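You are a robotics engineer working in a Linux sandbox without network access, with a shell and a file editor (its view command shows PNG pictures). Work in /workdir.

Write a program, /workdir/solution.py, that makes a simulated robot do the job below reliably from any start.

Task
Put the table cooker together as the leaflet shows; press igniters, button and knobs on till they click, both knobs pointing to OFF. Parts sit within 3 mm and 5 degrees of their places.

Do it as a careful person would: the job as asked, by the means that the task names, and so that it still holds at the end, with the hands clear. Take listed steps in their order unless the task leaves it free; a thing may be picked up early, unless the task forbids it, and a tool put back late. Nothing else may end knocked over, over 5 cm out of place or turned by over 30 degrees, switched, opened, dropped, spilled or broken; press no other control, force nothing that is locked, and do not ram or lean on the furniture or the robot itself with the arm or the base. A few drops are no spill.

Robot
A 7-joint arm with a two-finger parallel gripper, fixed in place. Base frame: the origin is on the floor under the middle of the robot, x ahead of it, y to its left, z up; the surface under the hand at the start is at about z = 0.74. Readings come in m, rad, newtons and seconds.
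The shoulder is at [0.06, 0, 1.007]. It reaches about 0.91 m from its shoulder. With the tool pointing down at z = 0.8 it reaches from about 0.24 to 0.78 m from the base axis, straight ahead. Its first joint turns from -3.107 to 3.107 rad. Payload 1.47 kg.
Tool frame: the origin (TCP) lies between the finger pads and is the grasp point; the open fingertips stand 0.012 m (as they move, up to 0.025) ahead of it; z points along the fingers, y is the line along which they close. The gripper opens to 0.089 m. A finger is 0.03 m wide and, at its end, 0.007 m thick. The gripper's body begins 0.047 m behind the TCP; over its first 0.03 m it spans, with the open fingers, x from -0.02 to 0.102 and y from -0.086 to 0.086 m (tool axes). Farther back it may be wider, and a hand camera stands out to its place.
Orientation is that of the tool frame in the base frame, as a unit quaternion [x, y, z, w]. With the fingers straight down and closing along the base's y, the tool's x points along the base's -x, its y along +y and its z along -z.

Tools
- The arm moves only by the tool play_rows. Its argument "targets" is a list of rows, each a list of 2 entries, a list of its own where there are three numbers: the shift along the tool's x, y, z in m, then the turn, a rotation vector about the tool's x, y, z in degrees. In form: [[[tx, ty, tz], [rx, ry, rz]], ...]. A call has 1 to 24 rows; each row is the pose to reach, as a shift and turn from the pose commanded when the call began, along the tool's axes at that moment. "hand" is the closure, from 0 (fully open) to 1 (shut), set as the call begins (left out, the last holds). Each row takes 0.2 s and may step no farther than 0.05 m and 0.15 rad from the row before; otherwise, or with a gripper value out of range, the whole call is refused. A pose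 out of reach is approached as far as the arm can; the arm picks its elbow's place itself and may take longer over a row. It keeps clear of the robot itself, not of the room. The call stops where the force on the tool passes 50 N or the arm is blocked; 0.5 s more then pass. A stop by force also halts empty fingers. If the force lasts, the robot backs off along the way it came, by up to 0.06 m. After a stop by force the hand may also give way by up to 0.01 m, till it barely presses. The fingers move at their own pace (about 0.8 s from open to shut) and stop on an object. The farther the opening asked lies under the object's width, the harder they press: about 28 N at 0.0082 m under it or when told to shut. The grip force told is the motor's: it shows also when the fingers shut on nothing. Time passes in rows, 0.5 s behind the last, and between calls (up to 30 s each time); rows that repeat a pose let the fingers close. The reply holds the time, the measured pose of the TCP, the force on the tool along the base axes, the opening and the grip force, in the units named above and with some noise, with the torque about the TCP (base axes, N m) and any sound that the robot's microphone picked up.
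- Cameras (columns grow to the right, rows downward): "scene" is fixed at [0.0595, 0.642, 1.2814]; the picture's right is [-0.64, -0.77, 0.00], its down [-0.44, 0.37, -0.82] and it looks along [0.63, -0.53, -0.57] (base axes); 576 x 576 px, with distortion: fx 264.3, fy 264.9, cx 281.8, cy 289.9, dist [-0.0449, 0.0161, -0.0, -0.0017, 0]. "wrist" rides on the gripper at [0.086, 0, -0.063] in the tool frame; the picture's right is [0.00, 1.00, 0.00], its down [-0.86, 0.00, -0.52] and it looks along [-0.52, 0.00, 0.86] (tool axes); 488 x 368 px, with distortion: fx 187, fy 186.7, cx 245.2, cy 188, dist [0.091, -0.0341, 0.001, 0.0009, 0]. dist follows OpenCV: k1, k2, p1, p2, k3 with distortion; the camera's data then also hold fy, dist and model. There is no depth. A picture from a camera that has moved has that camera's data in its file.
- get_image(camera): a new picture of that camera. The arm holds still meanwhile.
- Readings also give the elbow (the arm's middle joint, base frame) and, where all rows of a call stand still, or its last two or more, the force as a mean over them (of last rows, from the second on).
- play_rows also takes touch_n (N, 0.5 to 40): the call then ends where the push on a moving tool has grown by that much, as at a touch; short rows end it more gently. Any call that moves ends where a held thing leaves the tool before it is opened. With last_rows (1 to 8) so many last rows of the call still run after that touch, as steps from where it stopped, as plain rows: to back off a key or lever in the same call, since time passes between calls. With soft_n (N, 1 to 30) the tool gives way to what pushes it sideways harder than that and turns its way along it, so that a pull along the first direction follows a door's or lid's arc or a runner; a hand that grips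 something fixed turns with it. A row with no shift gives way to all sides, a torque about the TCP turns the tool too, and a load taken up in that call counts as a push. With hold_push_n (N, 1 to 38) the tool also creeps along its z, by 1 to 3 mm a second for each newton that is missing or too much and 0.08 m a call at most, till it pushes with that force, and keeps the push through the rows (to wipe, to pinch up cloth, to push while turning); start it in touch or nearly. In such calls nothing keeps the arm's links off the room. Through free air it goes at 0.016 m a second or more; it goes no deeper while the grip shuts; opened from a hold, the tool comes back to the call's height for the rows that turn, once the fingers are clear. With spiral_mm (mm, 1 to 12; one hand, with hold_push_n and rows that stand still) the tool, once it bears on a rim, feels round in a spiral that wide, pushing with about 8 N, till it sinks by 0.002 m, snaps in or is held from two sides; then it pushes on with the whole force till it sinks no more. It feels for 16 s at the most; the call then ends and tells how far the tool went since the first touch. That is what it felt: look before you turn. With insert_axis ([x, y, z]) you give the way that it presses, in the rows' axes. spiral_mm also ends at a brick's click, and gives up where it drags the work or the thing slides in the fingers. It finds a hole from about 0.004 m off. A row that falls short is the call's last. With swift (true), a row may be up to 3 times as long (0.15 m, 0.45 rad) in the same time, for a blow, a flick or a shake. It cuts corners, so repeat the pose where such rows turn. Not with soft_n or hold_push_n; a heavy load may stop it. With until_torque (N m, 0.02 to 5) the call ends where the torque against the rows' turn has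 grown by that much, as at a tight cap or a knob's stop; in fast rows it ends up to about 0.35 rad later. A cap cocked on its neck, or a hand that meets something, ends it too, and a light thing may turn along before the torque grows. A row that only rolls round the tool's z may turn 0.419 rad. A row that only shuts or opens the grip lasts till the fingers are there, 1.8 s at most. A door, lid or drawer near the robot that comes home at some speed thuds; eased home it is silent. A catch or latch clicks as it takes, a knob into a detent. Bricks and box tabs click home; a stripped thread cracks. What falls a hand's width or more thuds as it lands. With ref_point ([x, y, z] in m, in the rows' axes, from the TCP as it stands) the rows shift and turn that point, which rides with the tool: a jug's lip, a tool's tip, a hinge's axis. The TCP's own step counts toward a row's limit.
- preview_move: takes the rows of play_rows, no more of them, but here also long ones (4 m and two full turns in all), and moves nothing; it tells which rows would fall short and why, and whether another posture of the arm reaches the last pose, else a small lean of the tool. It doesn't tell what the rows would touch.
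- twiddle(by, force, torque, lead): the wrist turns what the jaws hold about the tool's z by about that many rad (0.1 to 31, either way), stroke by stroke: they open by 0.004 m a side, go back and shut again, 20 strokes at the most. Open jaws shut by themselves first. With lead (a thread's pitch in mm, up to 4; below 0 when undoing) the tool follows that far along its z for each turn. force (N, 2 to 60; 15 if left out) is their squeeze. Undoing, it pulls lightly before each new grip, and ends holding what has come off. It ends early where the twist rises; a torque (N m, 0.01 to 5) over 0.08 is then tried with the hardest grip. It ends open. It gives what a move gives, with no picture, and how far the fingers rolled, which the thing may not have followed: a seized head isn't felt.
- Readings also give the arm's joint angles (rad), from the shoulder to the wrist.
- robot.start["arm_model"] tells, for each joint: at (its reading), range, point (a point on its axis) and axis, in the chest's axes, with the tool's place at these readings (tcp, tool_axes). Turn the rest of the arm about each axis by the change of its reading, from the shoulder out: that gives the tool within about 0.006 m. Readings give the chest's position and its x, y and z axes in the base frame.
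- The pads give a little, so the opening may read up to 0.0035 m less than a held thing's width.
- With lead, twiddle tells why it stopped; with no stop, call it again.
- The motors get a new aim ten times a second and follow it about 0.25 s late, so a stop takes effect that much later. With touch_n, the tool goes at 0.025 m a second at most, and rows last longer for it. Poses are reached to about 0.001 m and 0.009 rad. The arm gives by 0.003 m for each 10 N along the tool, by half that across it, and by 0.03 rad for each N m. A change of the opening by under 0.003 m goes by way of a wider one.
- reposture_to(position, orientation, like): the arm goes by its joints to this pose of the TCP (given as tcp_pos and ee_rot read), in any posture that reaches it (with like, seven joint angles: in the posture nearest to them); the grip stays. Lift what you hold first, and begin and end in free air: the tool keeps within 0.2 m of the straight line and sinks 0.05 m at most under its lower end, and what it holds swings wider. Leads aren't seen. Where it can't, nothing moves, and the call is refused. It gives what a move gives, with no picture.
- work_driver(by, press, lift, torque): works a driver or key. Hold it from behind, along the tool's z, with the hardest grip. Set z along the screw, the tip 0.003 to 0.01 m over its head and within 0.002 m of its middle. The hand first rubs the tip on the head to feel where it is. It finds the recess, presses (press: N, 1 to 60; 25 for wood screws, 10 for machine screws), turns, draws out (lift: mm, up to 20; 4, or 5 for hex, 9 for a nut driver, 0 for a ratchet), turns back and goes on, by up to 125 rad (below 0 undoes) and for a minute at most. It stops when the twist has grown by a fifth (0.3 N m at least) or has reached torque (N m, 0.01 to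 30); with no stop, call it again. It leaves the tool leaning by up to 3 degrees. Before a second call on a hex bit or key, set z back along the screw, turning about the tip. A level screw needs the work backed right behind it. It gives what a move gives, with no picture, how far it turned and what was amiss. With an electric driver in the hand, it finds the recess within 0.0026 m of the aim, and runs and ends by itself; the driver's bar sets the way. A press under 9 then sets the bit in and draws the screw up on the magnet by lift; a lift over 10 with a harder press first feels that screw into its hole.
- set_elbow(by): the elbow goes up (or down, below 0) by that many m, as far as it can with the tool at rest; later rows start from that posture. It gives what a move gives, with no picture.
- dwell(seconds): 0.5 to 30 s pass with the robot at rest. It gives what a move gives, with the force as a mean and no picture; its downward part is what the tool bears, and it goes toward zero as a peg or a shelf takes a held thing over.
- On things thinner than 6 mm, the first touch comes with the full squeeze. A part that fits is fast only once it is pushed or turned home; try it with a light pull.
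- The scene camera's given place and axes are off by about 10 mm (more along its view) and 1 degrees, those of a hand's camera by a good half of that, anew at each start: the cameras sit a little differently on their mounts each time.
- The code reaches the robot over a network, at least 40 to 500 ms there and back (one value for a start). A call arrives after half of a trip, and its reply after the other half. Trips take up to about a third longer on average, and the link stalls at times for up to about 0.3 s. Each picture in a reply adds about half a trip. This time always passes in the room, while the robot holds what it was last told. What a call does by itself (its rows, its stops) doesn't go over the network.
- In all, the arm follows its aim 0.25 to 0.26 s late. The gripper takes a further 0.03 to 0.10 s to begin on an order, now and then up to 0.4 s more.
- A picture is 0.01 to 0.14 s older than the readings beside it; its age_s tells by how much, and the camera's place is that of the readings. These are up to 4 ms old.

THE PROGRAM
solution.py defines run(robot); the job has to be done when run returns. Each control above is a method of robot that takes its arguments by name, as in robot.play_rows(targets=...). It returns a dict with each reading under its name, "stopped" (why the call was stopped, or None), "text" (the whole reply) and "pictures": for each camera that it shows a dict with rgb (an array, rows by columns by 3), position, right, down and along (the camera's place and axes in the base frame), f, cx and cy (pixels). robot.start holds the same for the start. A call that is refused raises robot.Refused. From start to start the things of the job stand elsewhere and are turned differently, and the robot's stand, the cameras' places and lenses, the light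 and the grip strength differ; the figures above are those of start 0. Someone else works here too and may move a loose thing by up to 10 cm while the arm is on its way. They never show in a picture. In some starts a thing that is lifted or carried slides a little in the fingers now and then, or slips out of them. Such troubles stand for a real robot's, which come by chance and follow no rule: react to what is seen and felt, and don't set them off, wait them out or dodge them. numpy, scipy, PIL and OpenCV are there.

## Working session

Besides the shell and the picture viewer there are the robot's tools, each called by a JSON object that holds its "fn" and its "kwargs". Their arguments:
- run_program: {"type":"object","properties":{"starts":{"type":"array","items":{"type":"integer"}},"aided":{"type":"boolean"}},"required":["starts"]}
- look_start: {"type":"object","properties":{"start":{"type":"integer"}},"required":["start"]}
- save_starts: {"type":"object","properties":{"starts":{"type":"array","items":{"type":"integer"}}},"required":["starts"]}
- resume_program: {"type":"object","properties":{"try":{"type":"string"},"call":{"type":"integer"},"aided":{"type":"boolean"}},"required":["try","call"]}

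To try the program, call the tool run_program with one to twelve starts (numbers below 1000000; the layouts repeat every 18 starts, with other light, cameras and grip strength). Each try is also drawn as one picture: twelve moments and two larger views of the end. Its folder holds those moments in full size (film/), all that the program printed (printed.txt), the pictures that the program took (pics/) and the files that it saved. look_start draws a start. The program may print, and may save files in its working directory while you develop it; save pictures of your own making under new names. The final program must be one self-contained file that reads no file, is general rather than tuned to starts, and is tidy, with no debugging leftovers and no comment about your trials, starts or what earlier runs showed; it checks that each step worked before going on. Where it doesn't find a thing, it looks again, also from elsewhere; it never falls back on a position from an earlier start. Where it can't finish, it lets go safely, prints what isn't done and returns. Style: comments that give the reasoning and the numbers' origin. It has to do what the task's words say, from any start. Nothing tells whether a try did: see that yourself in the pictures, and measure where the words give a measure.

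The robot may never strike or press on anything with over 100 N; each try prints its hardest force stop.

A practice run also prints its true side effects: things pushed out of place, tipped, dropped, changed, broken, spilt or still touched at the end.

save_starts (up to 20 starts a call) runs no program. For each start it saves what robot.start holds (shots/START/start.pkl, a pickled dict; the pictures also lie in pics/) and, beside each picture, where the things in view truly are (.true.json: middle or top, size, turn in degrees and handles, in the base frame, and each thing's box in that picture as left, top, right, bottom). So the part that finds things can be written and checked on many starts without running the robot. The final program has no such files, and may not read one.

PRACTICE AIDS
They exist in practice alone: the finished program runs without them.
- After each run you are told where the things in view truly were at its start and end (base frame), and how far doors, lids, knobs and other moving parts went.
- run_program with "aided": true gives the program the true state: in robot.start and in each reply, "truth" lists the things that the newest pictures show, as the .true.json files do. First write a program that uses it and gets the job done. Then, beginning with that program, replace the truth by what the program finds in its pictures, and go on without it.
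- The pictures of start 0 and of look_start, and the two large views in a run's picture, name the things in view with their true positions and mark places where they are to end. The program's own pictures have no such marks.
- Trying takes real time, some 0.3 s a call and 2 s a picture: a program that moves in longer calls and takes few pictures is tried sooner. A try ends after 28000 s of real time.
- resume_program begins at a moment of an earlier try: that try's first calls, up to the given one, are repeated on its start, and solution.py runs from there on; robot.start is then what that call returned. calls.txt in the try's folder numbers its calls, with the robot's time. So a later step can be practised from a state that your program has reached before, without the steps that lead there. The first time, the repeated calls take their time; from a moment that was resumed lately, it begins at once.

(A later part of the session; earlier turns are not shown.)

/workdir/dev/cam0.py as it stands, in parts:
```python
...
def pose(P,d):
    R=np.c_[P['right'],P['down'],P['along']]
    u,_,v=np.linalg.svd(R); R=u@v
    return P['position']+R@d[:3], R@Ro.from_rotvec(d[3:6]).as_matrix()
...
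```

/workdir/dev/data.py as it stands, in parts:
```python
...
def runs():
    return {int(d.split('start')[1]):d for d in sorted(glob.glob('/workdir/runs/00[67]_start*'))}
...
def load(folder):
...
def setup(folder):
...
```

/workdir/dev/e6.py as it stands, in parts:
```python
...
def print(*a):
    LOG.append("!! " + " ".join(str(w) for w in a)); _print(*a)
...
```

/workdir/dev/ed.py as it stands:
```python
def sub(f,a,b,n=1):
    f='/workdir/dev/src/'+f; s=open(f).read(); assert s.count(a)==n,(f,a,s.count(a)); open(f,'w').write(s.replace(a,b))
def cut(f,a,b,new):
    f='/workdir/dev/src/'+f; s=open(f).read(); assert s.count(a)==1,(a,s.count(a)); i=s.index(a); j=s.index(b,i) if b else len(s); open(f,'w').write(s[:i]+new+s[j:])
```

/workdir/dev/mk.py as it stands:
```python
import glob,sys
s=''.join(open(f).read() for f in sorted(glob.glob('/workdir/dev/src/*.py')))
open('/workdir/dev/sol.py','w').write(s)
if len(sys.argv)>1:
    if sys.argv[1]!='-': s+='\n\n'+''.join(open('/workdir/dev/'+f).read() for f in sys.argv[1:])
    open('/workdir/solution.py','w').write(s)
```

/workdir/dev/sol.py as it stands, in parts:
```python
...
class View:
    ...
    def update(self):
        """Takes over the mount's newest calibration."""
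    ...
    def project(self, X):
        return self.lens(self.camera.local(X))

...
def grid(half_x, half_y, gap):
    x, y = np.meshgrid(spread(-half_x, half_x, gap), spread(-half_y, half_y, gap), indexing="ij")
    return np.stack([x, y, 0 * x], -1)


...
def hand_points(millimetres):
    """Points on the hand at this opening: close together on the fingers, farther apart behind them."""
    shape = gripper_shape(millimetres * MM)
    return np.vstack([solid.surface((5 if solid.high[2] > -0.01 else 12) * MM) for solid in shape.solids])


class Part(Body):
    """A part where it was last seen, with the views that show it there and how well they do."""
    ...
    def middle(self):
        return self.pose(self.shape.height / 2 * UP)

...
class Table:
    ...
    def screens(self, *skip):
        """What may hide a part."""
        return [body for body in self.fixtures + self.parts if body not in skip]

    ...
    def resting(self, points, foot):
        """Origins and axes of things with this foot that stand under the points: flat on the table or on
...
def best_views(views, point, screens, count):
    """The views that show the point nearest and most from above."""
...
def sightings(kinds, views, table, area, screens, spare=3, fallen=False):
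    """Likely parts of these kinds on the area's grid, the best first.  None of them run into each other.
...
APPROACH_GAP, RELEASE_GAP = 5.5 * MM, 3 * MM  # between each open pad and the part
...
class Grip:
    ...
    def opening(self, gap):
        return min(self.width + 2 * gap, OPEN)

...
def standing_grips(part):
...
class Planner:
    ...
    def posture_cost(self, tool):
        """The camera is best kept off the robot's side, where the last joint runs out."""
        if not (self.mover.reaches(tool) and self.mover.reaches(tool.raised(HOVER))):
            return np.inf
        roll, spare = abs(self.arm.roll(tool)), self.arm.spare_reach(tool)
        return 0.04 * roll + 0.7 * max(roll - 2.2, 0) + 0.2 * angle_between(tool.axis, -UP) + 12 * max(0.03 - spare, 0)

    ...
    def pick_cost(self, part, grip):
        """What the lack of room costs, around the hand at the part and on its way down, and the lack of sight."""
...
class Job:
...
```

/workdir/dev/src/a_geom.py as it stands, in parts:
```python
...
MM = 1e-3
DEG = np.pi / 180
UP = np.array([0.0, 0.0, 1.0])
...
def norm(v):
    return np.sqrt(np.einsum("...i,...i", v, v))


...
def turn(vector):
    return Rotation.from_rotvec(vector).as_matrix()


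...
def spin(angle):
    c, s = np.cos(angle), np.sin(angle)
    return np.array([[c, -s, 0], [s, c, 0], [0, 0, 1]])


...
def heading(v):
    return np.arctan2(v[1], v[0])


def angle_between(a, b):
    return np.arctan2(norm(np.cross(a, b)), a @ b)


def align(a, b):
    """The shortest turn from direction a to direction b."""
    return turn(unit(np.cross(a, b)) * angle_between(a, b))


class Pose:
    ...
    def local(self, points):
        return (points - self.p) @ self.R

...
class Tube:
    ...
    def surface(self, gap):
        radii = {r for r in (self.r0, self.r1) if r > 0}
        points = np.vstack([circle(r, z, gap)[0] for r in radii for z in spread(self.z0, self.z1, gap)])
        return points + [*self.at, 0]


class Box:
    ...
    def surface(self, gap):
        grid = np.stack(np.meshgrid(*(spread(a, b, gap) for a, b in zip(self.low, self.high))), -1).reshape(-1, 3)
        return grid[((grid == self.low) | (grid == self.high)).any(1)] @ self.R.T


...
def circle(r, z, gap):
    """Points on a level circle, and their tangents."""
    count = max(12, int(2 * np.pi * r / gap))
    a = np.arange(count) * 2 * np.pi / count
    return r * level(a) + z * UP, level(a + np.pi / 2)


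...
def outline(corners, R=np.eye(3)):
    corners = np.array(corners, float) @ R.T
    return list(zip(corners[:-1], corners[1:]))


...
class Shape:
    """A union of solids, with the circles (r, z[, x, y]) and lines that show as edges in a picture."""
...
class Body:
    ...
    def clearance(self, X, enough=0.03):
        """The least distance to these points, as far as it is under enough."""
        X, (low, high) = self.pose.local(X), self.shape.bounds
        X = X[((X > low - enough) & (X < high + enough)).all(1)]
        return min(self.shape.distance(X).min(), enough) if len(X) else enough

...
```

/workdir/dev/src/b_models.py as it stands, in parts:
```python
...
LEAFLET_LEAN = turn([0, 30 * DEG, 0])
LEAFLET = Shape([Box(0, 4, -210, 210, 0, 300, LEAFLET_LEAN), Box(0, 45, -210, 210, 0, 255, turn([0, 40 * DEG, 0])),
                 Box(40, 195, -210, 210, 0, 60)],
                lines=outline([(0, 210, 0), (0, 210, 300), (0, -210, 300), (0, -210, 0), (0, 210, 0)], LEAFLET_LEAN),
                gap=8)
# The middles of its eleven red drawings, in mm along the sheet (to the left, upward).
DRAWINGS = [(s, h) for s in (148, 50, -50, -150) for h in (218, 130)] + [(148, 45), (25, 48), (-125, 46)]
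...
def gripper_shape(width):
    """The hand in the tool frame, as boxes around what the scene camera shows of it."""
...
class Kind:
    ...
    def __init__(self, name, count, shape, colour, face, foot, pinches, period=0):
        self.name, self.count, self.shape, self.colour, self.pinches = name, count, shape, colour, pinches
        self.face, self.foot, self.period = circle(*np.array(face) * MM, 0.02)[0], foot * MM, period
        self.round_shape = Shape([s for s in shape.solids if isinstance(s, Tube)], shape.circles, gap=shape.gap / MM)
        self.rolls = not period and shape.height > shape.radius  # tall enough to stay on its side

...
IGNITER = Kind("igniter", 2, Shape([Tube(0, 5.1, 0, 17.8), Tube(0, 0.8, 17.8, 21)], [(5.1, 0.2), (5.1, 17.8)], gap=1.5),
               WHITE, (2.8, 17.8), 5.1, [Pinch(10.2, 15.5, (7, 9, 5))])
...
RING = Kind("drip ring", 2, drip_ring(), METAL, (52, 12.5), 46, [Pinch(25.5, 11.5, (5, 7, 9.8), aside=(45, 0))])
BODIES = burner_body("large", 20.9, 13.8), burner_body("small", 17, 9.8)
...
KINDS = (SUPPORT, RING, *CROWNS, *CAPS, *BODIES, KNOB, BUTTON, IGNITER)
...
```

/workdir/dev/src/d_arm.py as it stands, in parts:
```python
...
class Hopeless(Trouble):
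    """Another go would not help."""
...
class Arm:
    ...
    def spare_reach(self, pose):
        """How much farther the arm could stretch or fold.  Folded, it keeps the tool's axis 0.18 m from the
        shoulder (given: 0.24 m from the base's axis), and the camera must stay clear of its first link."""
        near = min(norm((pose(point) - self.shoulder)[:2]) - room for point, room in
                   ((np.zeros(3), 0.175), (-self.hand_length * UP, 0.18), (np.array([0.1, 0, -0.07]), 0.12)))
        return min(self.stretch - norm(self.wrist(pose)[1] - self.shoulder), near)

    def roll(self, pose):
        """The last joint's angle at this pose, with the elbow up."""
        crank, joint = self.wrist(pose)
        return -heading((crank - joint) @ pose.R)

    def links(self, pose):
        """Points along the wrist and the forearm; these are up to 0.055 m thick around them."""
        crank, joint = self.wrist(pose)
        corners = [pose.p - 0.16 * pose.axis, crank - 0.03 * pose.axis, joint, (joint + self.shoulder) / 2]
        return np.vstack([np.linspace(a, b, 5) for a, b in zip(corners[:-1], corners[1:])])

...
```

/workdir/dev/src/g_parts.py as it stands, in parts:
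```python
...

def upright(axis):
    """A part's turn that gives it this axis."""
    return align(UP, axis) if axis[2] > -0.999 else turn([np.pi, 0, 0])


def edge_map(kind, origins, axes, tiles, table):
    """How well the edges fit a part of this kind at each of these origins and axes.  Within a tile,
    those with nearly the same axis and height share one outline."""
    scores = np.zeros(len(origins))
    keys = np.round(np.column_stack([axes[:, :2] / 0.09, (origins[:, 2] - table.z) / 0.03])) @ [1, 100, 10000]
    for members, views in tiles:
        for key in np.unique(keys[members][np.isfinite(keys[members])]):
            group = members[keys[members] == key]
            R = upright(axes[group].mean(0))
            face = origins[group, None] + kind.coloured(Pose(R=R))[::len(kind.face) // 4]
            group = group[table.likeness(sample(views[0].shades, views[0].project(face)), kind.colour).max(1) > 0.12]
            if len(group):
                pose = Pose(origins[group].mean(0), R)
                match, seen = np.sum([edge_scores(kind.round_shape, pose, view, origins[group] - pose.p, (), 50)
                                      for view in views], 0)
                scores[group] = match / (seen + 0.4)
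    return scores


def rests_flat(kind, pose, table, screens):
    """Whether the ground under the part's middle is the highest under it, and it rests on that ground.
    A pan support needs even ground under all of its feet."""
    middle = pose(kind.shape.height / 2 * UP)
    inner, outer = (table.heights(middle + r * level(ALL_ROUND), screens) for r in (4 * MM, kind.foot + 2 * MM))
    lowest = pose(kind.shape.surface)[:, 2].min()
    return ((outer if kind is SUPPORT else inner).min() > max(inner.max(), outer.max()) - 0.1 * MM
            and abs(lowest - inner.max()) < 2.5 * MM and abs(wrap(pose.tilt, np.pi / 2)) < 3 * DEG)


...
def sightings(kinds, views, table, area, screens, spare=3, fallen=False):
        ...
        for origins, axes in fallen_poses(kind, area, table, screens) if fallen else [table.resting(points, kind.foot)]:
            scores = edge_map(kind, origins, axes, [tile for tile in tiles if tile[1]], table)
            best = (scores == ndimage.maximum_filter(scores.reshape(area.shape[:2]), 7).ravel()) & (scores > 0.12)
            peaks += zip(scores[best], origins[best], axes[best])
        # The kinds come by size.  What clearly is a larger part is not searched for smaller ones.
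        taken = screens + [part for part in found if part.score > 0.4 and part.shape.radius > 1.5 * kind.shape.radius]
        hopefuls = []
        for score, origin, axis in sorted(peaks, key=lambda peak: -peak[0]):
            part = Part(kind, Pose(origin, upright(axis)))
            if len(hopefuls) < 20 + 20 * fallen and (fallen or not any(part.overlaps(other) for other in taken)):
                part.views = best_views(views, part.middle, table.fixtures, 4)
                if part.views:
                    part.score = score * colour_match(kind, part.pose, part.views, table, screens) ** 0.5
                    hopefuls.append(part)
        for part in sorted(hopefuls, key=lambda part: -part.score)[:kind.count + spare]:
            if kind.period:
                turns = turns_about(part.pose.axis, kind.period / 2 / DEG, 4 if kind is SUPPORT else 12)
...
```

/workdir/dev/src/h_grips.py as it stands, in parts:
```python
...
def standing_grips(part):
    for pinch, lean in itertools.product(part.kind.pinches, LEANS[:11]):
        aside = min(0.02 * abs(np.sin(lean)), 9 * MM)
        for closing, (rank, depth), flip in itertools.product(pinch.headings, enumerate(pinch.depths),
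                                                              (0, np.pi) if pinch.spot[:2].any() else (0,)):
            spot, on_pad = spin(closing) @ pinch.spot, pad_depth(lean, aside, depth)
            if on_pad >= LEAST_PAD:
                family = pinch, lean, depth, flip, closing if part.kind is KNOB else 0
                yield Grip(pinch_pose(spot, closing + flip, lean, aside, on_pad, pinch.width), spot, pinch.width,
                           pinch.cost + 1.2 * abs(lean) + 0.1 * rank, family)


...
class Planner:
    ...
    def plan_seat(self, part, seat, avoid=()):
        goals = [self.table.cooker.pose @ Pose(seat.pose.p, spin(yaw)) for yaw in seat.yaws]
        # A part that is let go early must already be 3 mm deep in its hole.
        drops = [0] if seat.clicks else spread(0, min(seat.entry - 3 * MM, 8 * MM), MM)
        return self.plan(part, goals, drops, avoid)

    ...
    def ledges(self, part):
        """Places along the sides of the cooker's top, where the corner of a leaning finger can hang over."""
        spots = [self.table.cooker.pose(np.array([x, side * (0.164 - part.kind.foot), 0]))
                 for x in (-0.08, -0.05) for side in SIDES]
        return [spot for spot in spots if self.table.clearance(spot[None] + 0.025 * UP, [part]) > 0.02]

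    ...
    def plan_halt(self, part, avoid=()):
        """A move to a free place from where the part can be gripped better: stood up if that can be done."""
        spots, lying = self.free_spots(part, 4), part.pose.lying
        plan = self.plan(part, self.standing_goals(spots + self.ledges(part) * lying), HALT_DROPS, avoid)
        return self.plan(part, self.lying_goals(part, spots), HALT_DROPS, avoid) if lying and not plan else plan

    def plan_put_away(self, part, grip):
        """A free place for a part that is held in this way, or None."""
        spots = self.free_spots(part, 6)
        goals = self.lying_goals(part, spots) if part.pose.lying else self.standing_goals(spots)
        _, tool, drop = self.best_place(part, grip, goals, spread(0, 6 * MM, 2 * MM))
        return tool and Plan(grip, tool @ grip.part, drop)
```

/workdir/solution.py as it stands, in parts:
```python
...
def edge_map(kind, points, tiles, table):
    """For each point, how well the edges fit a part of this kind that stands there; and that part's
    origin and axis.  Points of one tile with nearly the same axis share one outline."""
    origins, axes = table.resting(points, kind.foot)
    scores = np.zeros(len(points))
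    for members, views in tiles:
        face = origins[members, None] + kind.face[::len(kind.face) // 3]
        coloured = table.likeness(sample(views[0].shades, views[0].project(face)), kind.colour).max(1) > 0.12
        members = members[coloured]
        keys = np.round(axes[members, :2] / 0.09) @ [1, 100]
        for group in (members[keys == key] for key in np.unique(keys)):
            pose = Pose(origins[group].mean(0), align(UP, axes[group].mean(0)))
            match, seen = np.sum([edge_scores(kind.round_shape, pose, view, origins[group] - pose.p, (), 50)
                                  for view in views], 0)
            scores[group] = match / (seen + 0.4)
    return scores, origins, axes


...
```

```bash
        log("fallen", [(np.round(p.middle, 3).tolist(), round(p.pose.tilt / DEG), round(heading(p.pose.axis) / DEG), round(p.score, 2)) for p in found[:3]])
        if found and found[0].score > 0.33:
            found[0].inspected = span < 0.03
            table.parts.append(found[0])
            return found[0]
        return None

    def inspect(self, part):
        """Looks at a doubtful part closely; returns what is really there, or None."""
        self.table.parts.remove(part)
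        return self.search_fallen(part.kind, part.middle, 0.018)

    def locate(self, seat):
        """A loose part for this seat.  If none is known, the table is surveyed again, from other places."""
        for offset in ((0, 0), (50, 40), (-30, -60), None):
            while loose := [part for part in self.table.parts if part.kind is seat.kind and not part.seat]:
                part = max(loose, key=lambda part: min(part.score, 0.5) - 0.1 * norm(part.pose.p - self.seat_pose(seat).p))
                if part.inspected or part.score > 0.45 and part.kind is not IGNITER:
                    return part
                self.inspect(part)
            if offset:
                print(f"No loose {seat.kind.name} is known; looking over the table again.")
                self.survey(offset=offset, missing=seat.kind)
        raise Hopeless(f"no loose {seat.kind.name} is to be found")

''')
sub('i_job.py','def survey(self, more_views=(), offset=(0, 0)):\n        """Looks over the whole table and notes the boards and every loose part."""','def survey(self, more_views=(), offset=(0, 0), missing=None):\n        """Looks over the whole table and notes the boards and every loose part; a missing kind also if it has fallen."""')
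sub('i_job.py','''        table.parts += sightings(self.wanted(), [*views, *more_views], table, area, table.screens())
''','''        table.parts += sightings(self.wanted(), [*views, *more_views], table, area, table.screens())
        if missing:
            fallen = sightings([missing], views, table, area, table.screens(), 8, fallen=True)
            table.parts += [part for part in fallen if not any(other.kind is missing and part.overlaps(other)
                                                               for other in table.parts)][:3]
''')
cut('i_job.py','    def follow_cooker(self',None,'''    def follow_cooker(self, view):
        """Notes where the cooker now stands; it is loose, and may have been pushed.  Returns how it has moved."""
        table, before = self.table, self.table.cooker.pose
        screens = [part for part in table.parts if part.seat or part is self.mover.held]
        pose, shares = fit_pose(COOKER, before, [view], np.array(FLAT) / 8, (3, 2, 1.5), screens)
        log("cooker", np.round(before.local(pose.p) / MM, 1), np.round(shares, 2))
        if shares[0, 0] < 0.4:
            self.arm.shift(0.12 * UP)
            views = [self.arm.look()]
            rough = spot_cooker([*views, self.arm.look_scene()], before.p[2])[0]
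            fits = [fit_pose(COOKER, best_match(COOKER, start, views, grid(0.024, 0.024, 1.5 * MM), turns_about(UP, 6, 1.5))[0],
                             views, FLAT, (3, 2, 1.5)) for start in (before, rough)]
            pose, shares = max(fits, key=lambda fit: fit[1][0, 0])
            if shares[0, 0] < 0.4:
                raise Trouble("the cooker is not to be made out")
        if norm(pose.p - before.p) < 1.3 * MM and angle_between(pose.R[:, 0], before.R[:, 0]) < 0.6 * DEG:
            return Pose()
        table.cooker.pose, moved = pose, pose @ before.inverse()
        for part in table.parts:
            if part.seat:
                part.pose = moved @ part.pose
        return moved

    # ---- handling

    def hover(self, part, grip):
        """Goes over the part with the fingers ready and measures its pose from there.  Returns whether
        the grip still suits: a knob, for one, may turn out to point the other way."""
        tool, table = part.pose @ grip.tool, self.table
        self.mover.travel(tool.shifted(HOVER * rising(tool)), hand=closure(grip.opening(APPROACH_GAP)))
        view, screens = self.arm.look(), table.screens(part)
        gone = [other for other in table.parts if not other.seat and not self.still_there(other, view)]
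        table.parts = [other for other in table.parts if other not in gone]
        for other in gone:
            if other.score > 0.45 or other is part:
                self.search_around(other.pose.p, 0.125)
                raise Trouble(f"the {other.kind.name} was no longer where it had been seen")
        if seen_edges(part.shape, part.pose, view, screens)[2] < 0.4:
            return True
        start = best_match(part.shape, part.pose, [view], grid(4 * MM, 4 * MM, 0.8 * MM), screens=screens)[0]
        seen = fit_part(part.kind, part.pose, [view] + part.views[:2], table, screens)
        if norm(start.p - part.pose.p) > 2.5 * MM:
            seen = max(seen, fit_part(part.kind, start, [view], table, screens), key=lambda fit: fit.score)
        log("hover", np.round((seen.pose.p - part.pose.p) / MM, 1), round(seen.pose.tilt / DEG), round(part.score, 2), round(seen.score, 2), len(seen.views))
        if seen.score < PLAUSIBLE:
            if not self.inspect(part):
                self.search_around(part.pose.p, 0.125)
            raise Trouble("from close by it didn't look as before")
        before, part.pose, part.views = part.pose, seen.pose, seen.views
        return norm(seen.pose.p - before.p) < 3 * MM and norm(turn_vector(seen.pose.R @ before.R.T)) < 8 * DEG

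    def pick(self, part, grip):
        arm, tool = self.arm, part.pose @ grip.tool
        way = rising(tool)
        arm.follow(arm.rows_to(tool.shifted(0.03 * way), 0.015))
        arm.settle(tool.p + 0.03 * way, MM)
        touched = arm.shift(tool.p - arm.pose.p, 4 * MM, touch_n=6)
        if not touched:
            arm.settle(tool.p, 0.7 * MM)
        if norm(tool.p - arm.pose.p) > 2.5 * MM:
            log("short by", np.round((tool.p - arm.pose.p) / MM, 1), touched)
            arm.shift(HOVER * way)
            if touched:
                self.search_around(part.pose.p, 0.125)
            raise Trouble("the fingers met something on their way down" if touched else "the arm fell short of it")
        arm.set_hand(0)
        log("grip", round(arm.width / MM, 1), round(grip.width / MM, 1), np.round(tool.local(arm.pose.p) / MM, 1), arm.reply["ft_force"])
        if abs(arm.width + MM - grip.width) > 3.5 * MM:
            found, part.inspected, part.score = arm.width, False, 0.4
            arm.set_hand(max(grip.opening(APPROACH_GAP), found + 0.006))
            arm.shift(HOVER * way)
            self.search_around(part.pose.p, 0.125)
            raise Trouble(f"the fingers closed to {found / MM:.0f} mm instead of {grip.width / MM:.0f} mm")
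        # The pads centre the part between them; along them it stays where it stood.
        off = arm.pose.local(part.pose(grip.spot)) - grip.part(grip.spot)
        self.mover.held, self.mover.grip = part, grip.slid(np.array([off[0], 0, off[2], 0, 0, 0]))
        self.hold_width = arm.width
        arm.shift(0.015 * way, 5 * MM)
        arm.shift((HOVER - 0.015) * UP, 0.02)

    def measure_grip(self, view):
        """Measures how the part sits in the fingers: it can slide along the pads and turn about their
        line.  Returns whether it has done so."""
        part, grip, tool = self.mover.held, self.mover.grip, view.tool
        if abs(self.arm.width - self.hold_width) > 4 * MM:
            raise Lost("the fingers have closed on less than they held")
        slides = grid(8 * MM, 6 * MM, MM).reshape(-1, 3)[:, [0, 2, 1]] + 2 * MM * UP
        starts = []
        for pivot in spread(-20 * DEG, 20 * DEG, 4 * DEG):
            match, seen = edge_scores(part.shape, tool @ grip.slid(np.array([0, 0, 0, 0, pivot, 0])).part, view,
                                      slides @ tool.R.T, count=160)
            scores = match / np.maximum(seen, 0.4) - 8 * norm(slides) - 0.2 * abs(pivot)
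            starts.append((scores.max(), np.array([*slides[scores.argmax()], 0, pivot, 0])))
        fits = []
        for start in (np.zeros(6), max(starts, key=lambda start: start[0])[1]):
            x, shares = fit_edges(part.shape, [view], lambda x, view: (tool @ grip.slid(start + x).part, view.camera),
                                  [0.002, 0.0005, 0.001, 0.02, 0.05, 0.02], (3, 2, 1.5, 1))
            x += start
            # One view tells depth poorly, so a large slide has to fit clearly better than none.
            fits.append((shares[0, 0] - 10 * norm(x[:3]) - 0.3 * abs(x[4]), x))
        merit, x = max(fits, key=lambda fit: fit[0])
        log("in hand", np.round([f[0] for f in fits], 2), np.round(x[:3] / MM, 1), np.round(x[3:] / DEG, 1))
        if merit < 0.2:
            raise Trouble("it is not to be made out in the fingers")
        self.mover.grip = grip.slid(x)
        part.pose = tool @ self.mover.grip.part
        if part.kind is KNOB and mark_contrast(part.pose, [view]) < -0.2:
            raise Trouble("its mark is at the other end")
        return norm(x[:3]) > 2.5 * MM or norm(x[3:]) > 4 * DEG

    def carry(self, plan, lift):
        """Takes the held part over its goal, till it has come there without sliding; returns the view."""
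        mover = self.mover
        for _ in range(4):
            mover.travel((plan.goal @ mover.grip.tool).raised(lift))
            view = self.arm.look()
            if not self.measure_grip(view):
                return view
            tool = plan.goal @ mover.grip.tool
            if mover.room(tool.raised(plan.drop + 2 * MM), self.arm.width, [mover.held]) < 0 or not mover.reaches(tool, 0):
                break
        raise Trouble("it has slid in the fingers")

    def lower(self, tool, height):
        """Lowers the tool till it touches, at most to this height over the pose; returns its height over it."""
        self.arm.shift((tool.p[2] + height - self.arm.pose.p[2]) * UP, 1.5 * MM, touch_n=3)
        return self.arm.pose.p[2] - tool.p[2]

    def insert(self, seat, plan):
        """One try at setting the held part into its seat; returns whether it is in."""
        arm = self.arm
        plan.goal = self.follow_cooker(self.carry(plan, seat.entry + 0.022)) @ plan.goal
        tool, depth = plan.goal @ self.mover.grip.tool, plan.drop or -2 * MM
        if norm((tool.p - arm.pose.p)[:2]) > 0.01:
            return False
        over = tool.raised(seat.entry + 5 * MM)
        arm.follow(arm.rows_to(over, 0.01))
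        arm.settle(over.p)
        log("over", np.round((arm.pose.p - over.p) / MM, 1), np.round(turn_vector(arm.pose.R @ tool.R.T) / DEG, 1))
        arm.clicked = False
        height = self.lower(tool, depth)
        log("touch", round(height / MM, 1), "drop", round(plan.drop / MM, 1), arm.clicked)
        if not arm.clicked and max(seat.entry - 2.5 * MM, plan.drop + 1.8 * MM) < height < seat.entry + 4 * MM:
            arm.play([arm.pose] * 4, hold_push_n=12, spiral_mm=4, insert_axis=(-UP @ arm.pose.R).tolist())
            height = arm.pose.p[2] - tool.p[2]
            log("spiral", np.round((arm.pose.p - tool.p) / MM, 1), arm.clicked, arm.reply["stopped"][:60] if arm.reply["stopped"] else None)
        if seat.clicks and not arm.clicked and height < seat.entry - 2 * MM:
            arm.shift(-(height + 6 * MM) * UP, MM, touch_n=20)
            log("push", np.round((arm.pose.p - tool.p) / MM, 1), arm.clicked, arm.reply["ft_force"])
            self.ease_off()
        elif not seat.clicks and plan.drop + 1.5 * MM < height < seat.entry - 2 * MM:
            height = self.lower(tool, depth)
        if arm.clicked or not seat.clicks and height < seat.entry - 1.5 * MM:
            return True
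        # A light pull: a part that has snapped on unheard holds against it.
        pulled = arm.shift(0.02 * UP, 2 * MM, touch_n=5)
        log("pull", pulled)
        return bool(pulled) and seat.clicks and arm.pose.p[2] - tool.p[2] < 4 * MM

    def ease_off(self):
        """Takes back what the arm has given (3 mm for 10 N), or it would spring down as the fingers open."""
        for _ in range(3):
            push = self.arm.reply["ft_force"][2]
            if push > 4:
                self.arm.shift((push - 2) * 0.3 * MM * UP)

    def release(self):
        part, grip, arm = self.mover.held, self.mover.grip, self.arm
        part.pose, part.views, part.inspected, part.score = arm.pose @ grip.part, [], False, 0.4
        arm.set_hand(grip.opening(RELEASE_GAP))
        self.mover.held = None
        arm.shift(0.015 * UP, 5 * MM)
        arm.shift((HOVER - 0.015) * UP, 0.02)

    def set_down(self, plan):
        """Puts the held part on a free place."""
        tool = plan.goal @ self.mover.grip.tool
        self.mover.travel(tool.raised(0.025))
        log("set down", round(self.lower(tool, plan.drop - 3 * MM) / MM, 1), plan.drop)
        self.release()

    def in_place(self, seat, views):
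        """Whether the views show the part in its seat.  Seen at a slant, a part that sits too high seems shifted."""
        kind, goal, screens = seat.kind, seat.part.pose, self.table.screens(seat.part)
        start = best_match(kind.shape, goal, views, grid(8 * MM, 8 * MM, MM), screens=screens)[0]
        sway = min(0.05, 2 * MM / kind.foot) if kind is not IGNITER else 0.01
        fits = [fit_pose(kind.shape, pose, views, [0.002, 0.002, 0.0002, sway, sway, 0.1 if kind.period else 1e-5],
                         (2, 1.5, 1), screens) for pose in (goal, start)]
        pose, shares = fits[0] if fits[0][1][:, 0].mean() > fits[1][1][:, 0].mean() - 0.1 else fits[1]
        off, turned = norm(pose.p - goal.p), norm(turn_vector(pose.R @ goal.R.T))
        log("seated", np.round(goal.local(pose.p) / MM, 1), np.round(turn_vector(pose.R @ goal.R.T) / DEG, 1), np.round([f[1][:, 0].mean() for f in fits], 2), round(mark_contrast(pose, views), 2) if kind is KNOB else "")
        return (shares[:, 0].mean() > 0.25 and off < 3 * MM and turned < 4.5 * DEG
                and (kind is not KNOB or mark_contrast(pose, views) > 0))

    def check(self, seat, view):
        """Looks at a fitted part, in doubt from more sides.  One that doesn't sit counts as loose again."""
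        part = seat.part
        if self.in_place(seat, [view]) or self.in_place(seat, self.mover.close_ups(part.middle, 0.16) or [view]):
            return
        if seat.clicks:
            raise Hopeless("it has clicked on, but doesn't look right")
        seat.part = part.seat = None
        self.inspect(part)
        raise Trouble("it doesn't sit in its place")

    def fit(self, seat, tried):
        """One go at a seat: either the part goes in, or it is brought to where it can be gripped for that."""
        part = self.locate(seat)
        if part.pose.tilt > 125 * DEG:
            raise Hopeless(f"the {part.kind.name} lies upside down")
        for _ in range(3):
            direct = self.planner.plan_seat(part, seat, tried)
            plan = direct or self.planner.plan_halt(part, tried)
            if not plan:
                raise Hopeless(f"there is no room to grip the {part.kind.name}")
            tool = part.pose @ plan.grip.tool
            log(seat.name, "direct" if direct else "halt", "R", round(norm(part.pose.p[:2]), 2), "tilt", round(part.pose.tilt / DEG), "lean", round(angle_between(tool.axis, -UP) / DEG), round(angle_between((plan.goal @ plan.grip.tool).axis, -UP) / DEG), "roll", round(self.arm.roll(tool), 1), round(self.arm.roll(plan.goal @ plan.grip.tool), 1), np.round(plan.goal.p, 3))
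            tried.append(tool)
            if self.hover(part, plan.grip):
                break
            tried.pop()
        else:
            raise Trouble("each look showed it differently")
        self.pick(part, plan.grip)
        if not direct:
            self.carry(plan, 0.04)
            self.set_down(plan)
            tried.clear()
        elif any(self.insert(seat, plan) for _ in range(3)):
            self.release()
            seat.part, part.seat, part.pose = part, seat, plan.goal
            self.check(seat, self.arm.look())
        else:
            raise Trouble("it didn't go into its place")

    def free_hand(self, lost=False):
        """After a step that went wrong: looks for a part that has slipped out, or puts away what is still held."""
        part, mover = self.mover.held, self.mover
        if part and not lost:
            try:
                plan = self.planner.plan_put_away(part, mover.grip)
                if not plan:
                    raise NoWay("there is no free place for it")
                return self.set_down(plan)
            except Lost:
                pass
        if part:
            point = (self.arm.pose @ mover.grip.part).p
            log("lost at", np.round(point, 3), self.arm.width)
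            mover.held = None
            self.table.parts.remove(part)
            self.arm.shift(0.03 * UP, hand=0)
            self.search_fallen(part.kind, point, 0.09)

    def assemble(self, seat):
        tried = []
        for _ in range(ATTEMPTS):
            try:
                self.fit(seat, tried)
            except Hopeless:
                raise
            except Trouble as trouble:
                print(f"{seat.name}: {trouble}")
                self.free_hand(isinstance(trouble, Lost))
            if seat.part:
                return
        raise Hopeless(f"{ATTEMPTS} attempts at the {seat.name} have failed")

    def withdraw(self):
        """Leaves the hand empty and well above everything."""
        with suppress(Trouble):
            if self.mover.held:
                self.arm.shift(-0.25 * UP, 0.01, touch_n=3)
                self.release()
        with suppress(Trouble):
            self.arm.shift(max(self.table.z + 0.25 - self.arm.pose.p[2], 0) * UP, 0.02)


def log(*words):
    print("  ", *words)


def run(robot):
    job = Job(robot)
    try:
        job.survey(job.find_cooker())
        for seat in job.seats:
            job.assemble(seat)
    except (Trouble, robot.Refused) as trouble:
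        print(f"Stopping: {trouble}")
    job.withdraw()
    open_seats = [seat.name for seat in job.seats if not seat.part]
    print(f"Not done: {', '.join(open_seats)}." if open_seats else "The cooker is assembled.")
''')
sub('i_job.py','        self.seats = leaflet_steps()\n','        self.seats, self.hold_width = leaflet_steps(), None\n')
EOF
PYTHONPATH=. python3 /tmp/p2.py; python3 mk.py; python3 -m pyflakes sol.py 2>&1 | head; export OMP_NUM_THREADS=1 OPENBLAS_NUM_THREADS=1; sed -i 's/or p.lying/or p.pose.lying/' t6.py; timeout 550 python3 t6.py | sed 's/FALSE igniter 0.2[0-9] [^;]*;\?//g'
```

```text
python3.13: No module named pyflakes
3 0+41s 2   
0 0+42s 2   FALSE small burner body 0.38 [234. 368.]; FALSE igniter 0.34 [  -6. -490.]; 
1 0+36s 2   FALSE small burner body 0.30 [ 192. -368.]; 
12 0+36s 2   
14 0+38s 2   
13 0+40s 2   drip ring s0.39 e2.4 tilt0/8 yaw0
2 0+40s 2   
4 0+40s 2   FALSE small burner body 0.35 [203. 354.]; 
5 0+39s 2   FALSE igniter 0.35 [ 182. -388.]
6 0+39s 2   igniter s0.60 e5.1 tilt0/88 yaw0
8 0+38s 2   FALSE igniter 0.31 [   0. -453.]; 
7 0+40s 2   
9 0+33s 2   FALSE igniter 0.36 [-124. -511.]
```

```bash
cd /workdir/dev; cat > /tmp/p1.py <<'EOF'
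from ed import *
sub('g_parts.py',"for r in (4 * MM, kind.foot + 2 * MM))","for r in (0.35 * kind.foot, kind.foot + 2 * MM))")
EOF
PYTHONPATH=. python3 /tmp/p1.py; python3 mk.py; export OMP_NUM_THREADS=1 OPENBLAS_NUM_THREADS=1
cat > t12.py <<'EOF'
from data import *
import sys,collections
f=runs()[6]; d,mount,views,table,T=setup(f)
class Rb: start=d['start']
job=Job(Rb); job.arm.mount=mount; job.table.__dict__.update(table.__dict__); table=job.table
K={k.name:k for k in KINDS}
table.parts=[Part(K[n],p,(),sc) for n,p,sc in pickle.load(open(f+'/parts.pkl','rb'))]
part=[p for p in table.parts if p.kind is BODIES[1]][0]; print(part.pose.p, table.leaflet.pose.local(part.pose.p), [(p.kind.name,round(norm(p.pose.p-part.pose.p),3)) for p in table.parts if norm(p.pose.p-part.pose.p)<0.15])
table.parts=[p for p in table.parts if p.kind not in (RING,IGNITER)]
rows=[]
for g in standing_grips(part):
    tool=part.pose@g.tool; pc=job.planner.posture_cost(tool)
    if np.isfinite(pc):
        H=tool(hand_points(round(g.opening(APPROACH_GAP)/MM)))
        rows.append((round(table.leaflet.clearance(H)/MM), round((table.leaflet.clearance(job.arm.links(tool),0.1)-0.06)/MM), round(angle_between(tool.axis,-UP)/DEG), round(job.arm.roll(tool),1), round(job.planner.pick_cost(part,g),2)))
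print(len(rows)); print(sorted(rows,key=lambda r:-min(r[:2]))[:10])
EOF
python3 t12.py; timeout 500 python3 t8.py
```

```text
[ 0.75091523 -0.40550501  0.73919976] [ 8.69500103e-02 -2.51889043e-01  7.08958909e-06] [('small burner body', np.float64(0.0))]
57
[(-2, 40, 40, np.float64(2.0), inf), (-2, 40, 40, np.float64(-1.1), inf), (-2, 40, 48, np.float64(1.9), inf), (-2, 40, 48, np.float64(-1.2), inf), (-3, 40, 40, np.float64(2.0), inf), (-3, 40, 40, np.float64(-1.1), inf), (-5, 40, 40, np.float64(2.3), inf), (-5, 40, 40, np.float64(-0.8), inf), (-6, 40, 48, np.float64(2.2), inf), (-6, 40, 48, np.float64(-1.0), inf)]
3 16 sbb R0.72 t21 l20 d0 1s; sb R0.35 t0 l10 d0 2s
0 17 li R0.40 t0 l0 d0 1s; ri R0.42 t0 l10 d0 2s; ldr R0.87 t0 l30 d8 1s; rdr R0.73 t0 l0 d6 2s; lbb R0.87 t0 l30 d0 0s; sbb R0.50 t0 l0 d0 1s; lfc R0.67 t0 l0 d0 1s; sfc R0.37 t18 l0 d0 1s; lfc R0.44 t0 l0 d2 1s; sfc R0.48 t0 l0 d0 1s; lps R0.73 t0 l0 d0 0s; rps R0.56 t5 l0 d0 0s; lgk R0.54 t0 l0 d0 0s; rgk R0.36 t0 l0 d0 0s; sb R0.38 t0 l0 d0 1s
12 15 rdr R0.85 t10 l40 d8 1s; lbb R0.85 t0 l30 d0 1s; rgk R0.77 t0 l30 d0 0s
1 16 lfc R0.78 t0 l10 d0 1s; rgk R0.35 t28 l10 d0 0s
13 14 ri R0.37 t0 l10 d0 2s; ldr R0.91 t0 l48 d8 1s; lbb R0.83 t0 l20 d0 0s
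14 14 ri R0.32 t0 l10 d0 1s; lbb R0.79 t0 l10 d0 1s; lfc R0.84 t0 l30 d0 0s
4 15 rdr R0.86 t7 l30 d8 2s
2 18 rdr R0.82 t9 l30 d8 1s; lfc R0.81 t0 l30 d0 1s; sfc R0.29 t0 l20 d1 2s
5 15 ldr R0.83 t7 l30 d8 1s; lfc R0.79 t0 l10 d1 1s; sb R0.36 t0 l10 d0 2s
7 15 ri R0.42 t0 l10 d0 2s; sbb R0.82 t0 l20 d0 0s
8 16 ri R0.30 t0 l10 d0 1s; lbb R0.82 t0 l20 d0 0s; sfc R0.33 t0 l10 d1 2s
9 14 ri R0.51 t0 l10 d0 1s; rdr R0.84 t9 l30 d8 1smultiprocessing.pool.RemoteTraceback: 
"""
Traceback (most recent call last):
  File "/workdir/dev/t8.py", line 15, in one
    plan=job.planner.plan_seat(part,seat); direct=bool(plan); plan=plan or job.planner.plan_halt(part)
                                                                           ~~~~~~~~~~~~~~~~~~~~~^^^^^^
  File "/workdir/dev/sol.py", line 1498, in plan_halt
    plan = self.plan(part, self.standing_goals(spots + self.ledges(part) * lying), HALT_DROPS, avoid)
                                                       ~~~~~~~~~~~~~~~~~~^~~~~~~
TypeError: can't multiply sequence by non-int of type 'numpy.bool'
"""

The above exception was the direct cause of the following exception:

Traceback (most recent call last):
  File "/workdir/dev/t8.py", line 24, in <module>
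    Pool(2).map(one,[x for x in runs().items() if x[0]!=11 and (len(sys.argv)<2 or str(x[0]) in sys.argv)],1)
    ~~~~~~~~~~~^^^^^^^^^^^^^^^^^^^^^^^^^^^^^^^^^^^^^^^^^^^^^^^^^^^^^^^^^^^^^^^^^^^^^^^^^^^^^^^^^^^^^^^^^^^^^^
TypeError: can't multiply sequence by non-int of type 'numpy.bool'
```

```bash
cd /workdir/dev; cat > /tmp/p1.py <<'EOF'
from ed import *
sub('h_grips.py',"LEANS[:11]","LEANS")
sub('h_grips.py',"spots + self.ledges(part) * lying)","spots + (self.ledges(part) if lying else []))")
EOF
PYTHONPATH=. python3 /tmp/p1.py; python3 mk.py; export OMP_NUM_THREADS=1 OPENBLAS_NUM_THREADS=1; python3 t12.py; timeout 500 python3 t8.py 6
```

```text
[ 0.75091523 -0.40550501  0.73919976] [ 8.69500103e-02 -2.51889043e-01  7.08958909e-06] [('small burner body', np.float64(0.0))]
83
[(-2, 40, 40, np.float64(2.0), inf), (-2, 40, 40, np.float64(-1.1), inf), (-2, 40, 48, np.float64(1.9), inf), (-2, 40, 48, np.float64(-1.2), inf), (-2, 40, 56, np.float64(1.8), inf), (-2, 40, 56, np.float64(-1.4), inf), (-2, 40, 64, np.float64(1.6), inf), (-2, 40, 64, np.float64(-1.5), inf), (-3, 40, 40, np.float64(2.0), inf), (-3, 40, 40, np.float64(-1.1), inf)]
6 19 small burner body NOPLAN; lfc R0.27 t25 l20 d1 1s
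```

```bash
cd /workdir/dev; cat >> t12.py <<'EOF'
rows=[]
for g in standing_grips(part):
    tool=part.pose@g.tool; sp=job.arm.spare_reach(tool)
    if sp>0 and abs(job.arm.roll(tool))<2.95:
        o=[]
        for sol in gripper_shape(g.opening(3*MM)).solids:
            X=table.leaflet.pose.local(tool(sol.surface(3*MM))); X=X[(X[:,0]>X[:,2]*np.tan(30*DEG))&(X[:,0]<X[:,2]*np.tan(40*DEG)+0.2)]
            o.append(round((-0.21-X[:,1].max())/MM) if len(X) else 99)
        rows.append((min(o),int(np.argmin(o)),round(angle_between(tool.axis,-UP)/DEG),round(heading(tool.axis)/DEG),round(heading(tool.R[:,0])/DEG),round(sp/MM)))
print(sorted(rows,reverse=True)[:14])
I=[]
for v in best_views(views,part.middle,[],2):
    im=(255*(v.rgb[...,::-1]/255.)**0.7).astype('u1'); im=cv2.resize(im,None,fx=2,fy=2)
    for q in v.project(table.leaflet.pose(LEAFLET.surface[np.abs(LEAFLET.surface[:,1]+0.21)<1e-4][::3])): cv2.circle(im,tuple(np.round(2*q+.5).astype(int)),1,(255,0,255),-1)
    I.append(im)
cv2.imwrite('/workdir/view/a.png',np.hstack(I))
EOF
python3 t12.py | tail -1
```

```text
[(-11, 11, 64, 15, 15, 41), (-11, 7, 64, 15, -165, 41), (-12, 11, 56, 15, 15, 38), (-12, 7, 56, 15, -165, 38), (-14, 11, 48, 15, 15, 31), (-14, 7, 48, 15, -165, 31), (-15, 11, 40, 15, 15, 22), (-15, 7, 40, 15, -165, 22), (-16, 11, 40, 15, 15, 20), (-16, 7, 40, 15, -165, 20), (-18, 11, 30, 15, 15, 2), (-18, 11, 30, 15, 15, 1), (-18, 7, 30, 15, -165, 2), (-18, 7, 30, 15, -165, 1)]
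```

View /workdir/view/a.png

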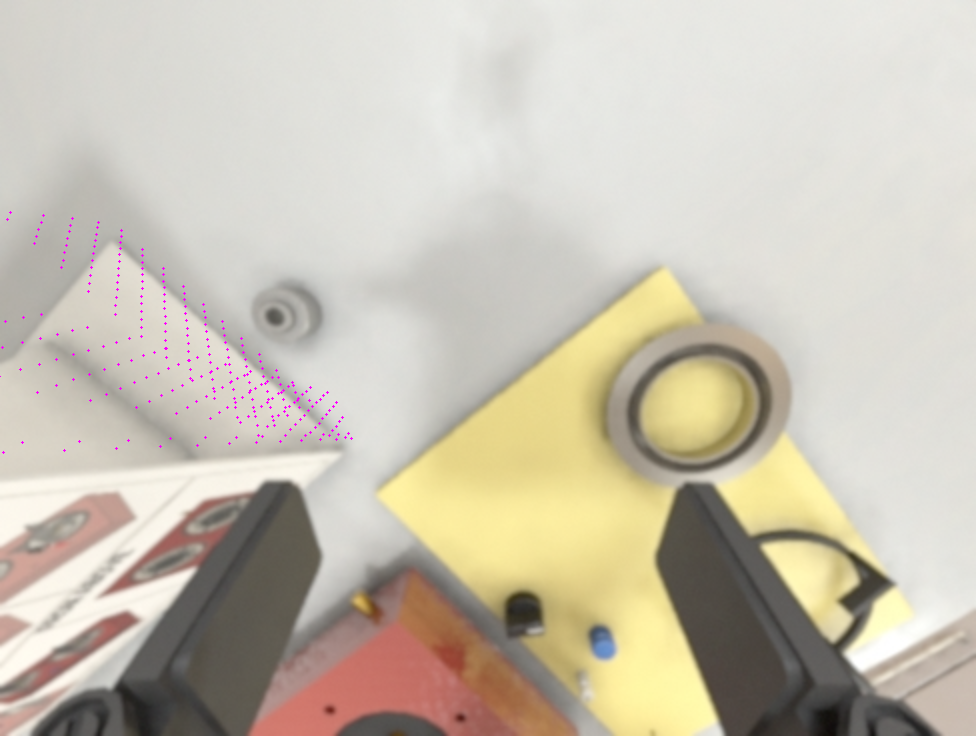

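```bash
cd /workdir/dev; cat > /tmp/p1.py <<'EOF'
from ed import *
cut('b_models.py','LEAFLET = Shape(','# The middles of its','''

def leaflet_shape(half):
    """The sheet, its flat foot and the space of its prop."""
    solids = [Box(0, 4, -half, half, 0, 300, LEAFLET_LEAN), Box(0, 195, -210, 210, 0, 4),
              Box(0, 45, -165, 165, 0, 255, turn([0, 40 * DEG, 0])), Box(40, 195, -165, 165, 0, 60)]
    rim = outline([(0, 210, 0), (0, 210, 300), (0, -210, 300), (0, -210, 0), (0, 210, 0)], LEAFLET_LEAN)
    return Shape(solids, lines=rim, gap=8)


LEAFLET = leaflet_shape(210)
''')
sub('h_grips.py','''    def plan_put_away(self''','''    def plan_move(self, part, seat, avoid):
        """The next move for a part, and whether that takes it to its seat.  Where the leaflet leaves no
        room at all, the hand may brush the outer 12 or 24 mm of the light sheet, which then slides a little."""
        leaflet = self.table.leaflet
        for half in (210, 198, 186) if leaflet and leaflet.clearance(part.middle[None], 0.1) < 0.1 else (210,):
            if leaflet:
                leaflet.shape = leaflet_shape(half)
            direct = self.plan_seat(part, seat, avoid)
            if plan := direct or self.plan_halt(part, avoid):
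                return plan, bool(direct)
        raise Hopeless(f"there is no room to grip the {part.kind.name}")

    def plan_put_away(self''')
sub('i_job.py','''            direct = self.planner.plan_seat(part, seat, tried)
            plan = direct or self.planner.plan_halt(part, tried)
            if not plan:
                raise Hopeless(f"there is no room to grip the {part.kind.name}")
''','''            plan, direct = self.planner.plan_move(part, seat, tried)
''')
EOF
PYTHONPATH=. python3 /tmp/p1.py; python3 mk.py; export OMP_NUM_THREADS=1 OPENBLAS_NUM_THREADS=1
sed -i 's/plan=job.planner.plan_seat(part,seat); direct=bool(plan); plan=plan or job.planner.plan_halt(part)/plan,direct=job.planner.plan_move(part,seat,())/' t8.py; timeout 500 python3 t8.py 6
cat > t13.py <<'EOF'
from data import *
import sys
for s,pos in ((6,(0.507,0.292)),(11,(0.525,0.69))):
  f=runs()[s]; d,mount,views,table,T=setup(f)
  class Rb: start=d['start']
  job=Job(Rb); job.arm.mount=mount; job.table.__dict__.update(table.__dict__); table=job.table
  K={k.name:k for k in KINDS}
  table.parts=[]
  for x in T:
    if x['name'] in K and x['tilt']<50:
        k=K[x['name']]; o,a=table.resting(np.array([x['centre']]),k.foot); table.parts.append(Part(k,Pose(o[0],align(UP,a[0])@spin((x['yaw']+90)*DEG))))
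  t=time.time(); F=sightings([IGNITER],views[:15],table,np.array([*pos,0.75])+grid(0.018,0.018,1.5*MM),table.screens(),8,fallen=True)
  print(s,round(time.time()-t),[(np.round(p.middle,3),round(p.pose.tilt/DEG),round(heading(p.pose.axis)/DEG),round(p.score,2)) for p in F],[x for x in T if x['name']=='igniter' and x['tilt']>50])
  for yaw in (90,-90):
    R=spin(yaw*DEG)@turn([0,np.pi/2,0]); part=Part(IGNITER,Pose(np.array([*pos,table.z+5.1*MM])-R[:,2]*0.0105,R)); table.parts.append(part)
    for step in range(3):
        t=time.time()
        try: plan,direct=job.planner.plan_move(part,job.seats[0],())
        except Hopeless as e: print(e,time.time()-t); break
        print(yaw,direct,'lean',round(angle_between((part.pose@plan.grip.tool).axis,-UP)/DEG),round(angle_between((plan.goal@plan.grip.tool).axis,-UP)/DEG),'spot',np.round(plan.grip.spot[2]/MM,1),np.round(plan.grip.part(plan.grip.spot)/MM,1),'goal',np.round(table.cooker.pose.local(plan.goal.p)/MM),round(plan.goal.tilt/DEG),plan.drop,round(time.time()-t))
        if direct: break
        part.pose=plan.goal
    table.parts.remove(part)
EOF
timeout 550 python3 t13.py
```

```text
6 23 sbb R0.85 t0 l40 d0 6s; lfc R0.27 t25 l20 d1 1sTraceback (most recent call last):
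  File "/workdir/dev/t13.py", line 12, in <module>
    t=time.time(); F=sightings([IGNITER],views[:15],table,np.array([*pos,0.75])+grid(0.018,0.018,1.5*MM),table.screens(),8,fallen=True)
                     ~~~~~~~~~^^^^^^^^^^^^^^^^^^^^^^^^^^^^^^^^^^^^^^^^^^^^^^^^^^^^^^^^^^^^^^^^^^^^^^^^^^^^^^^^^^^^^^^^^^^^^^^^^^^^^^^^^
  File "/workdir/dev/sol.py", line 1294, in sightings
    for origins, axes in fallen_poses(kind, area, table, screens) if fallen else [table.resting(points, kind.foot)]:
                         ^^^^^^^^^^^^^^^^^^^^^^^^^^^^^^^^^^^^^^^^^^^^^^^^^^^^^^^^^^^^^^^^^^^^^^^^^^^^^^^^^^^^^^^^^^
  File "/workdir/dev/sol.py", line 1199, in fallen_poses
    for tilt, count in [(0, 1), (180, 1), (9, 6), (18, 10), (28, 12)] + [(90, 24)] * kind.rolls:
                                                                        ~~~~~~~~~~~^~~~~~~~~~~~
TypeError: can't multiply sequence by non-int of type 'numpy.bool'
```

```bash
cd /workdir/dev; cat > /tmp/p1.py <<'EOF'
from ed import *
sub('b_models.py',"self.rolls = not period and shape.height > shape.radius  #","self.rolls = bool(not period and shape.height > shape.radius)  #")
sub('g_parts.py',"[(0, 1), (180, 1), (9, 6)","[(0, 1), (9, 6)")
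cut('g_parts.py','def upright(axis):','def edge_map','')
sub('g_parts.py',"upright(axes[group].mean(0))","align(UP, axes[group].mean(0))")
sub('g_parts.py',"upright(axis))","align(UP, axis))")
sub('i_job.py','''        if part.pose.tilt > 125 * DEG:
            raise Hopeless(f"the {part.kind.name} lies upside down")
''','')
EOF
PYTHONPATH=. python3 /tmp/p1.py; python3 mk.py; export OMP_NUM_THREADS=1 OPENBLAS_NUM_THREADS=1; timeout 550 python3 t13.py
```

```text
6 2 [(array([0.507, 0.29 , 0.75 ]), 0, 119, np.float64(0.61))] [{'name': 'igniter', 'centre': [0.507, 0.292, 0.745], 'size': [0.01, 0.01, 0.021], 'yaw': -175.0, 'tilt': 88, 'foot_top_z': [0.738, 0.752]}]
there is no room to grip the igniter 3.0149953365325928
there is no room to grip the igniter 3.3603429794311523
11 0 [] [{'name': 'igniter', 'centre': [0.525, 0.69, 0.745], 'size': [0.01, 0.01, 0.021], 'yaw': -5.0, 'tilt': 88, 'foot_top_z': [0.738, 0.752]}]
there is no room to grip the igniter 1.7112152576446533
there is no room to grip the igniter 1.744823694229126
```

```bash
cd /workdir/dev; cat > t14.py <<'EOF'
exec(open('t13.py').read().split("  t=time.time(); F=")[0]+'''
  print(s,'cooker',np.round(table.cooker.pose.local(np.array([*pos,0.75]))/MM),'boards',[np.round(b.pose.local(np.array([*pos,0.75]))/MM) for b in table.boards],[np.round(heading(b.pose.R[:,0])/DEG) for b in table.boards],[(p.kind.name,np.round(p.pose.p[:2]-pos,3)) for p in table.parts if norm(p.pose.p[:2]-pos)<0.13])
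  I=[]
  for v in best_views(views,np.array([*pos,0.745]),table.fixtures,3):
    c=v.project(np.array([*pos,0.745])); z=7; M=np.array([[z,0,200-z*c[0]],[0,z,200-z*c[1]]])
    im=cv2.warpAffine((255*(v.rgb[...,::-1]/255.)**0.9).astype('u1'),M,(400,400),flags=cv2.INTER_CUBIC)
    q=M@[*v.project(np.array([pos[0],pos[1]+0.022,0.745])),1]; cv2.putText(im,'+y',tuple(q.astype(int)),0,0.6,(255,0,255),2); I.append(im)
  ALL=globals().get('ALL',[])+I
''')
cv2.imwrite('/workdir/view/a.png',np.hstack(ALL))
EOF
python3 t14.py
```

```text
6 cooker [ 58. 458. -49.] boards [array([ 63., 142.,  11.]), array([ 59., 773.,  11.])] [np.float64(-0.0), np.float64(-0.0)] [('drip ring', array([ 0.033, -0.093]))]
11 cooker [ 28. 455. -49.] boards [array([460., -44.,  11.]), array([ 28., 784.,  11.])] [np.float64(90.0), np.float64(-0.0)] [('pan support', array([-0.124,  0.01 ]))]
```

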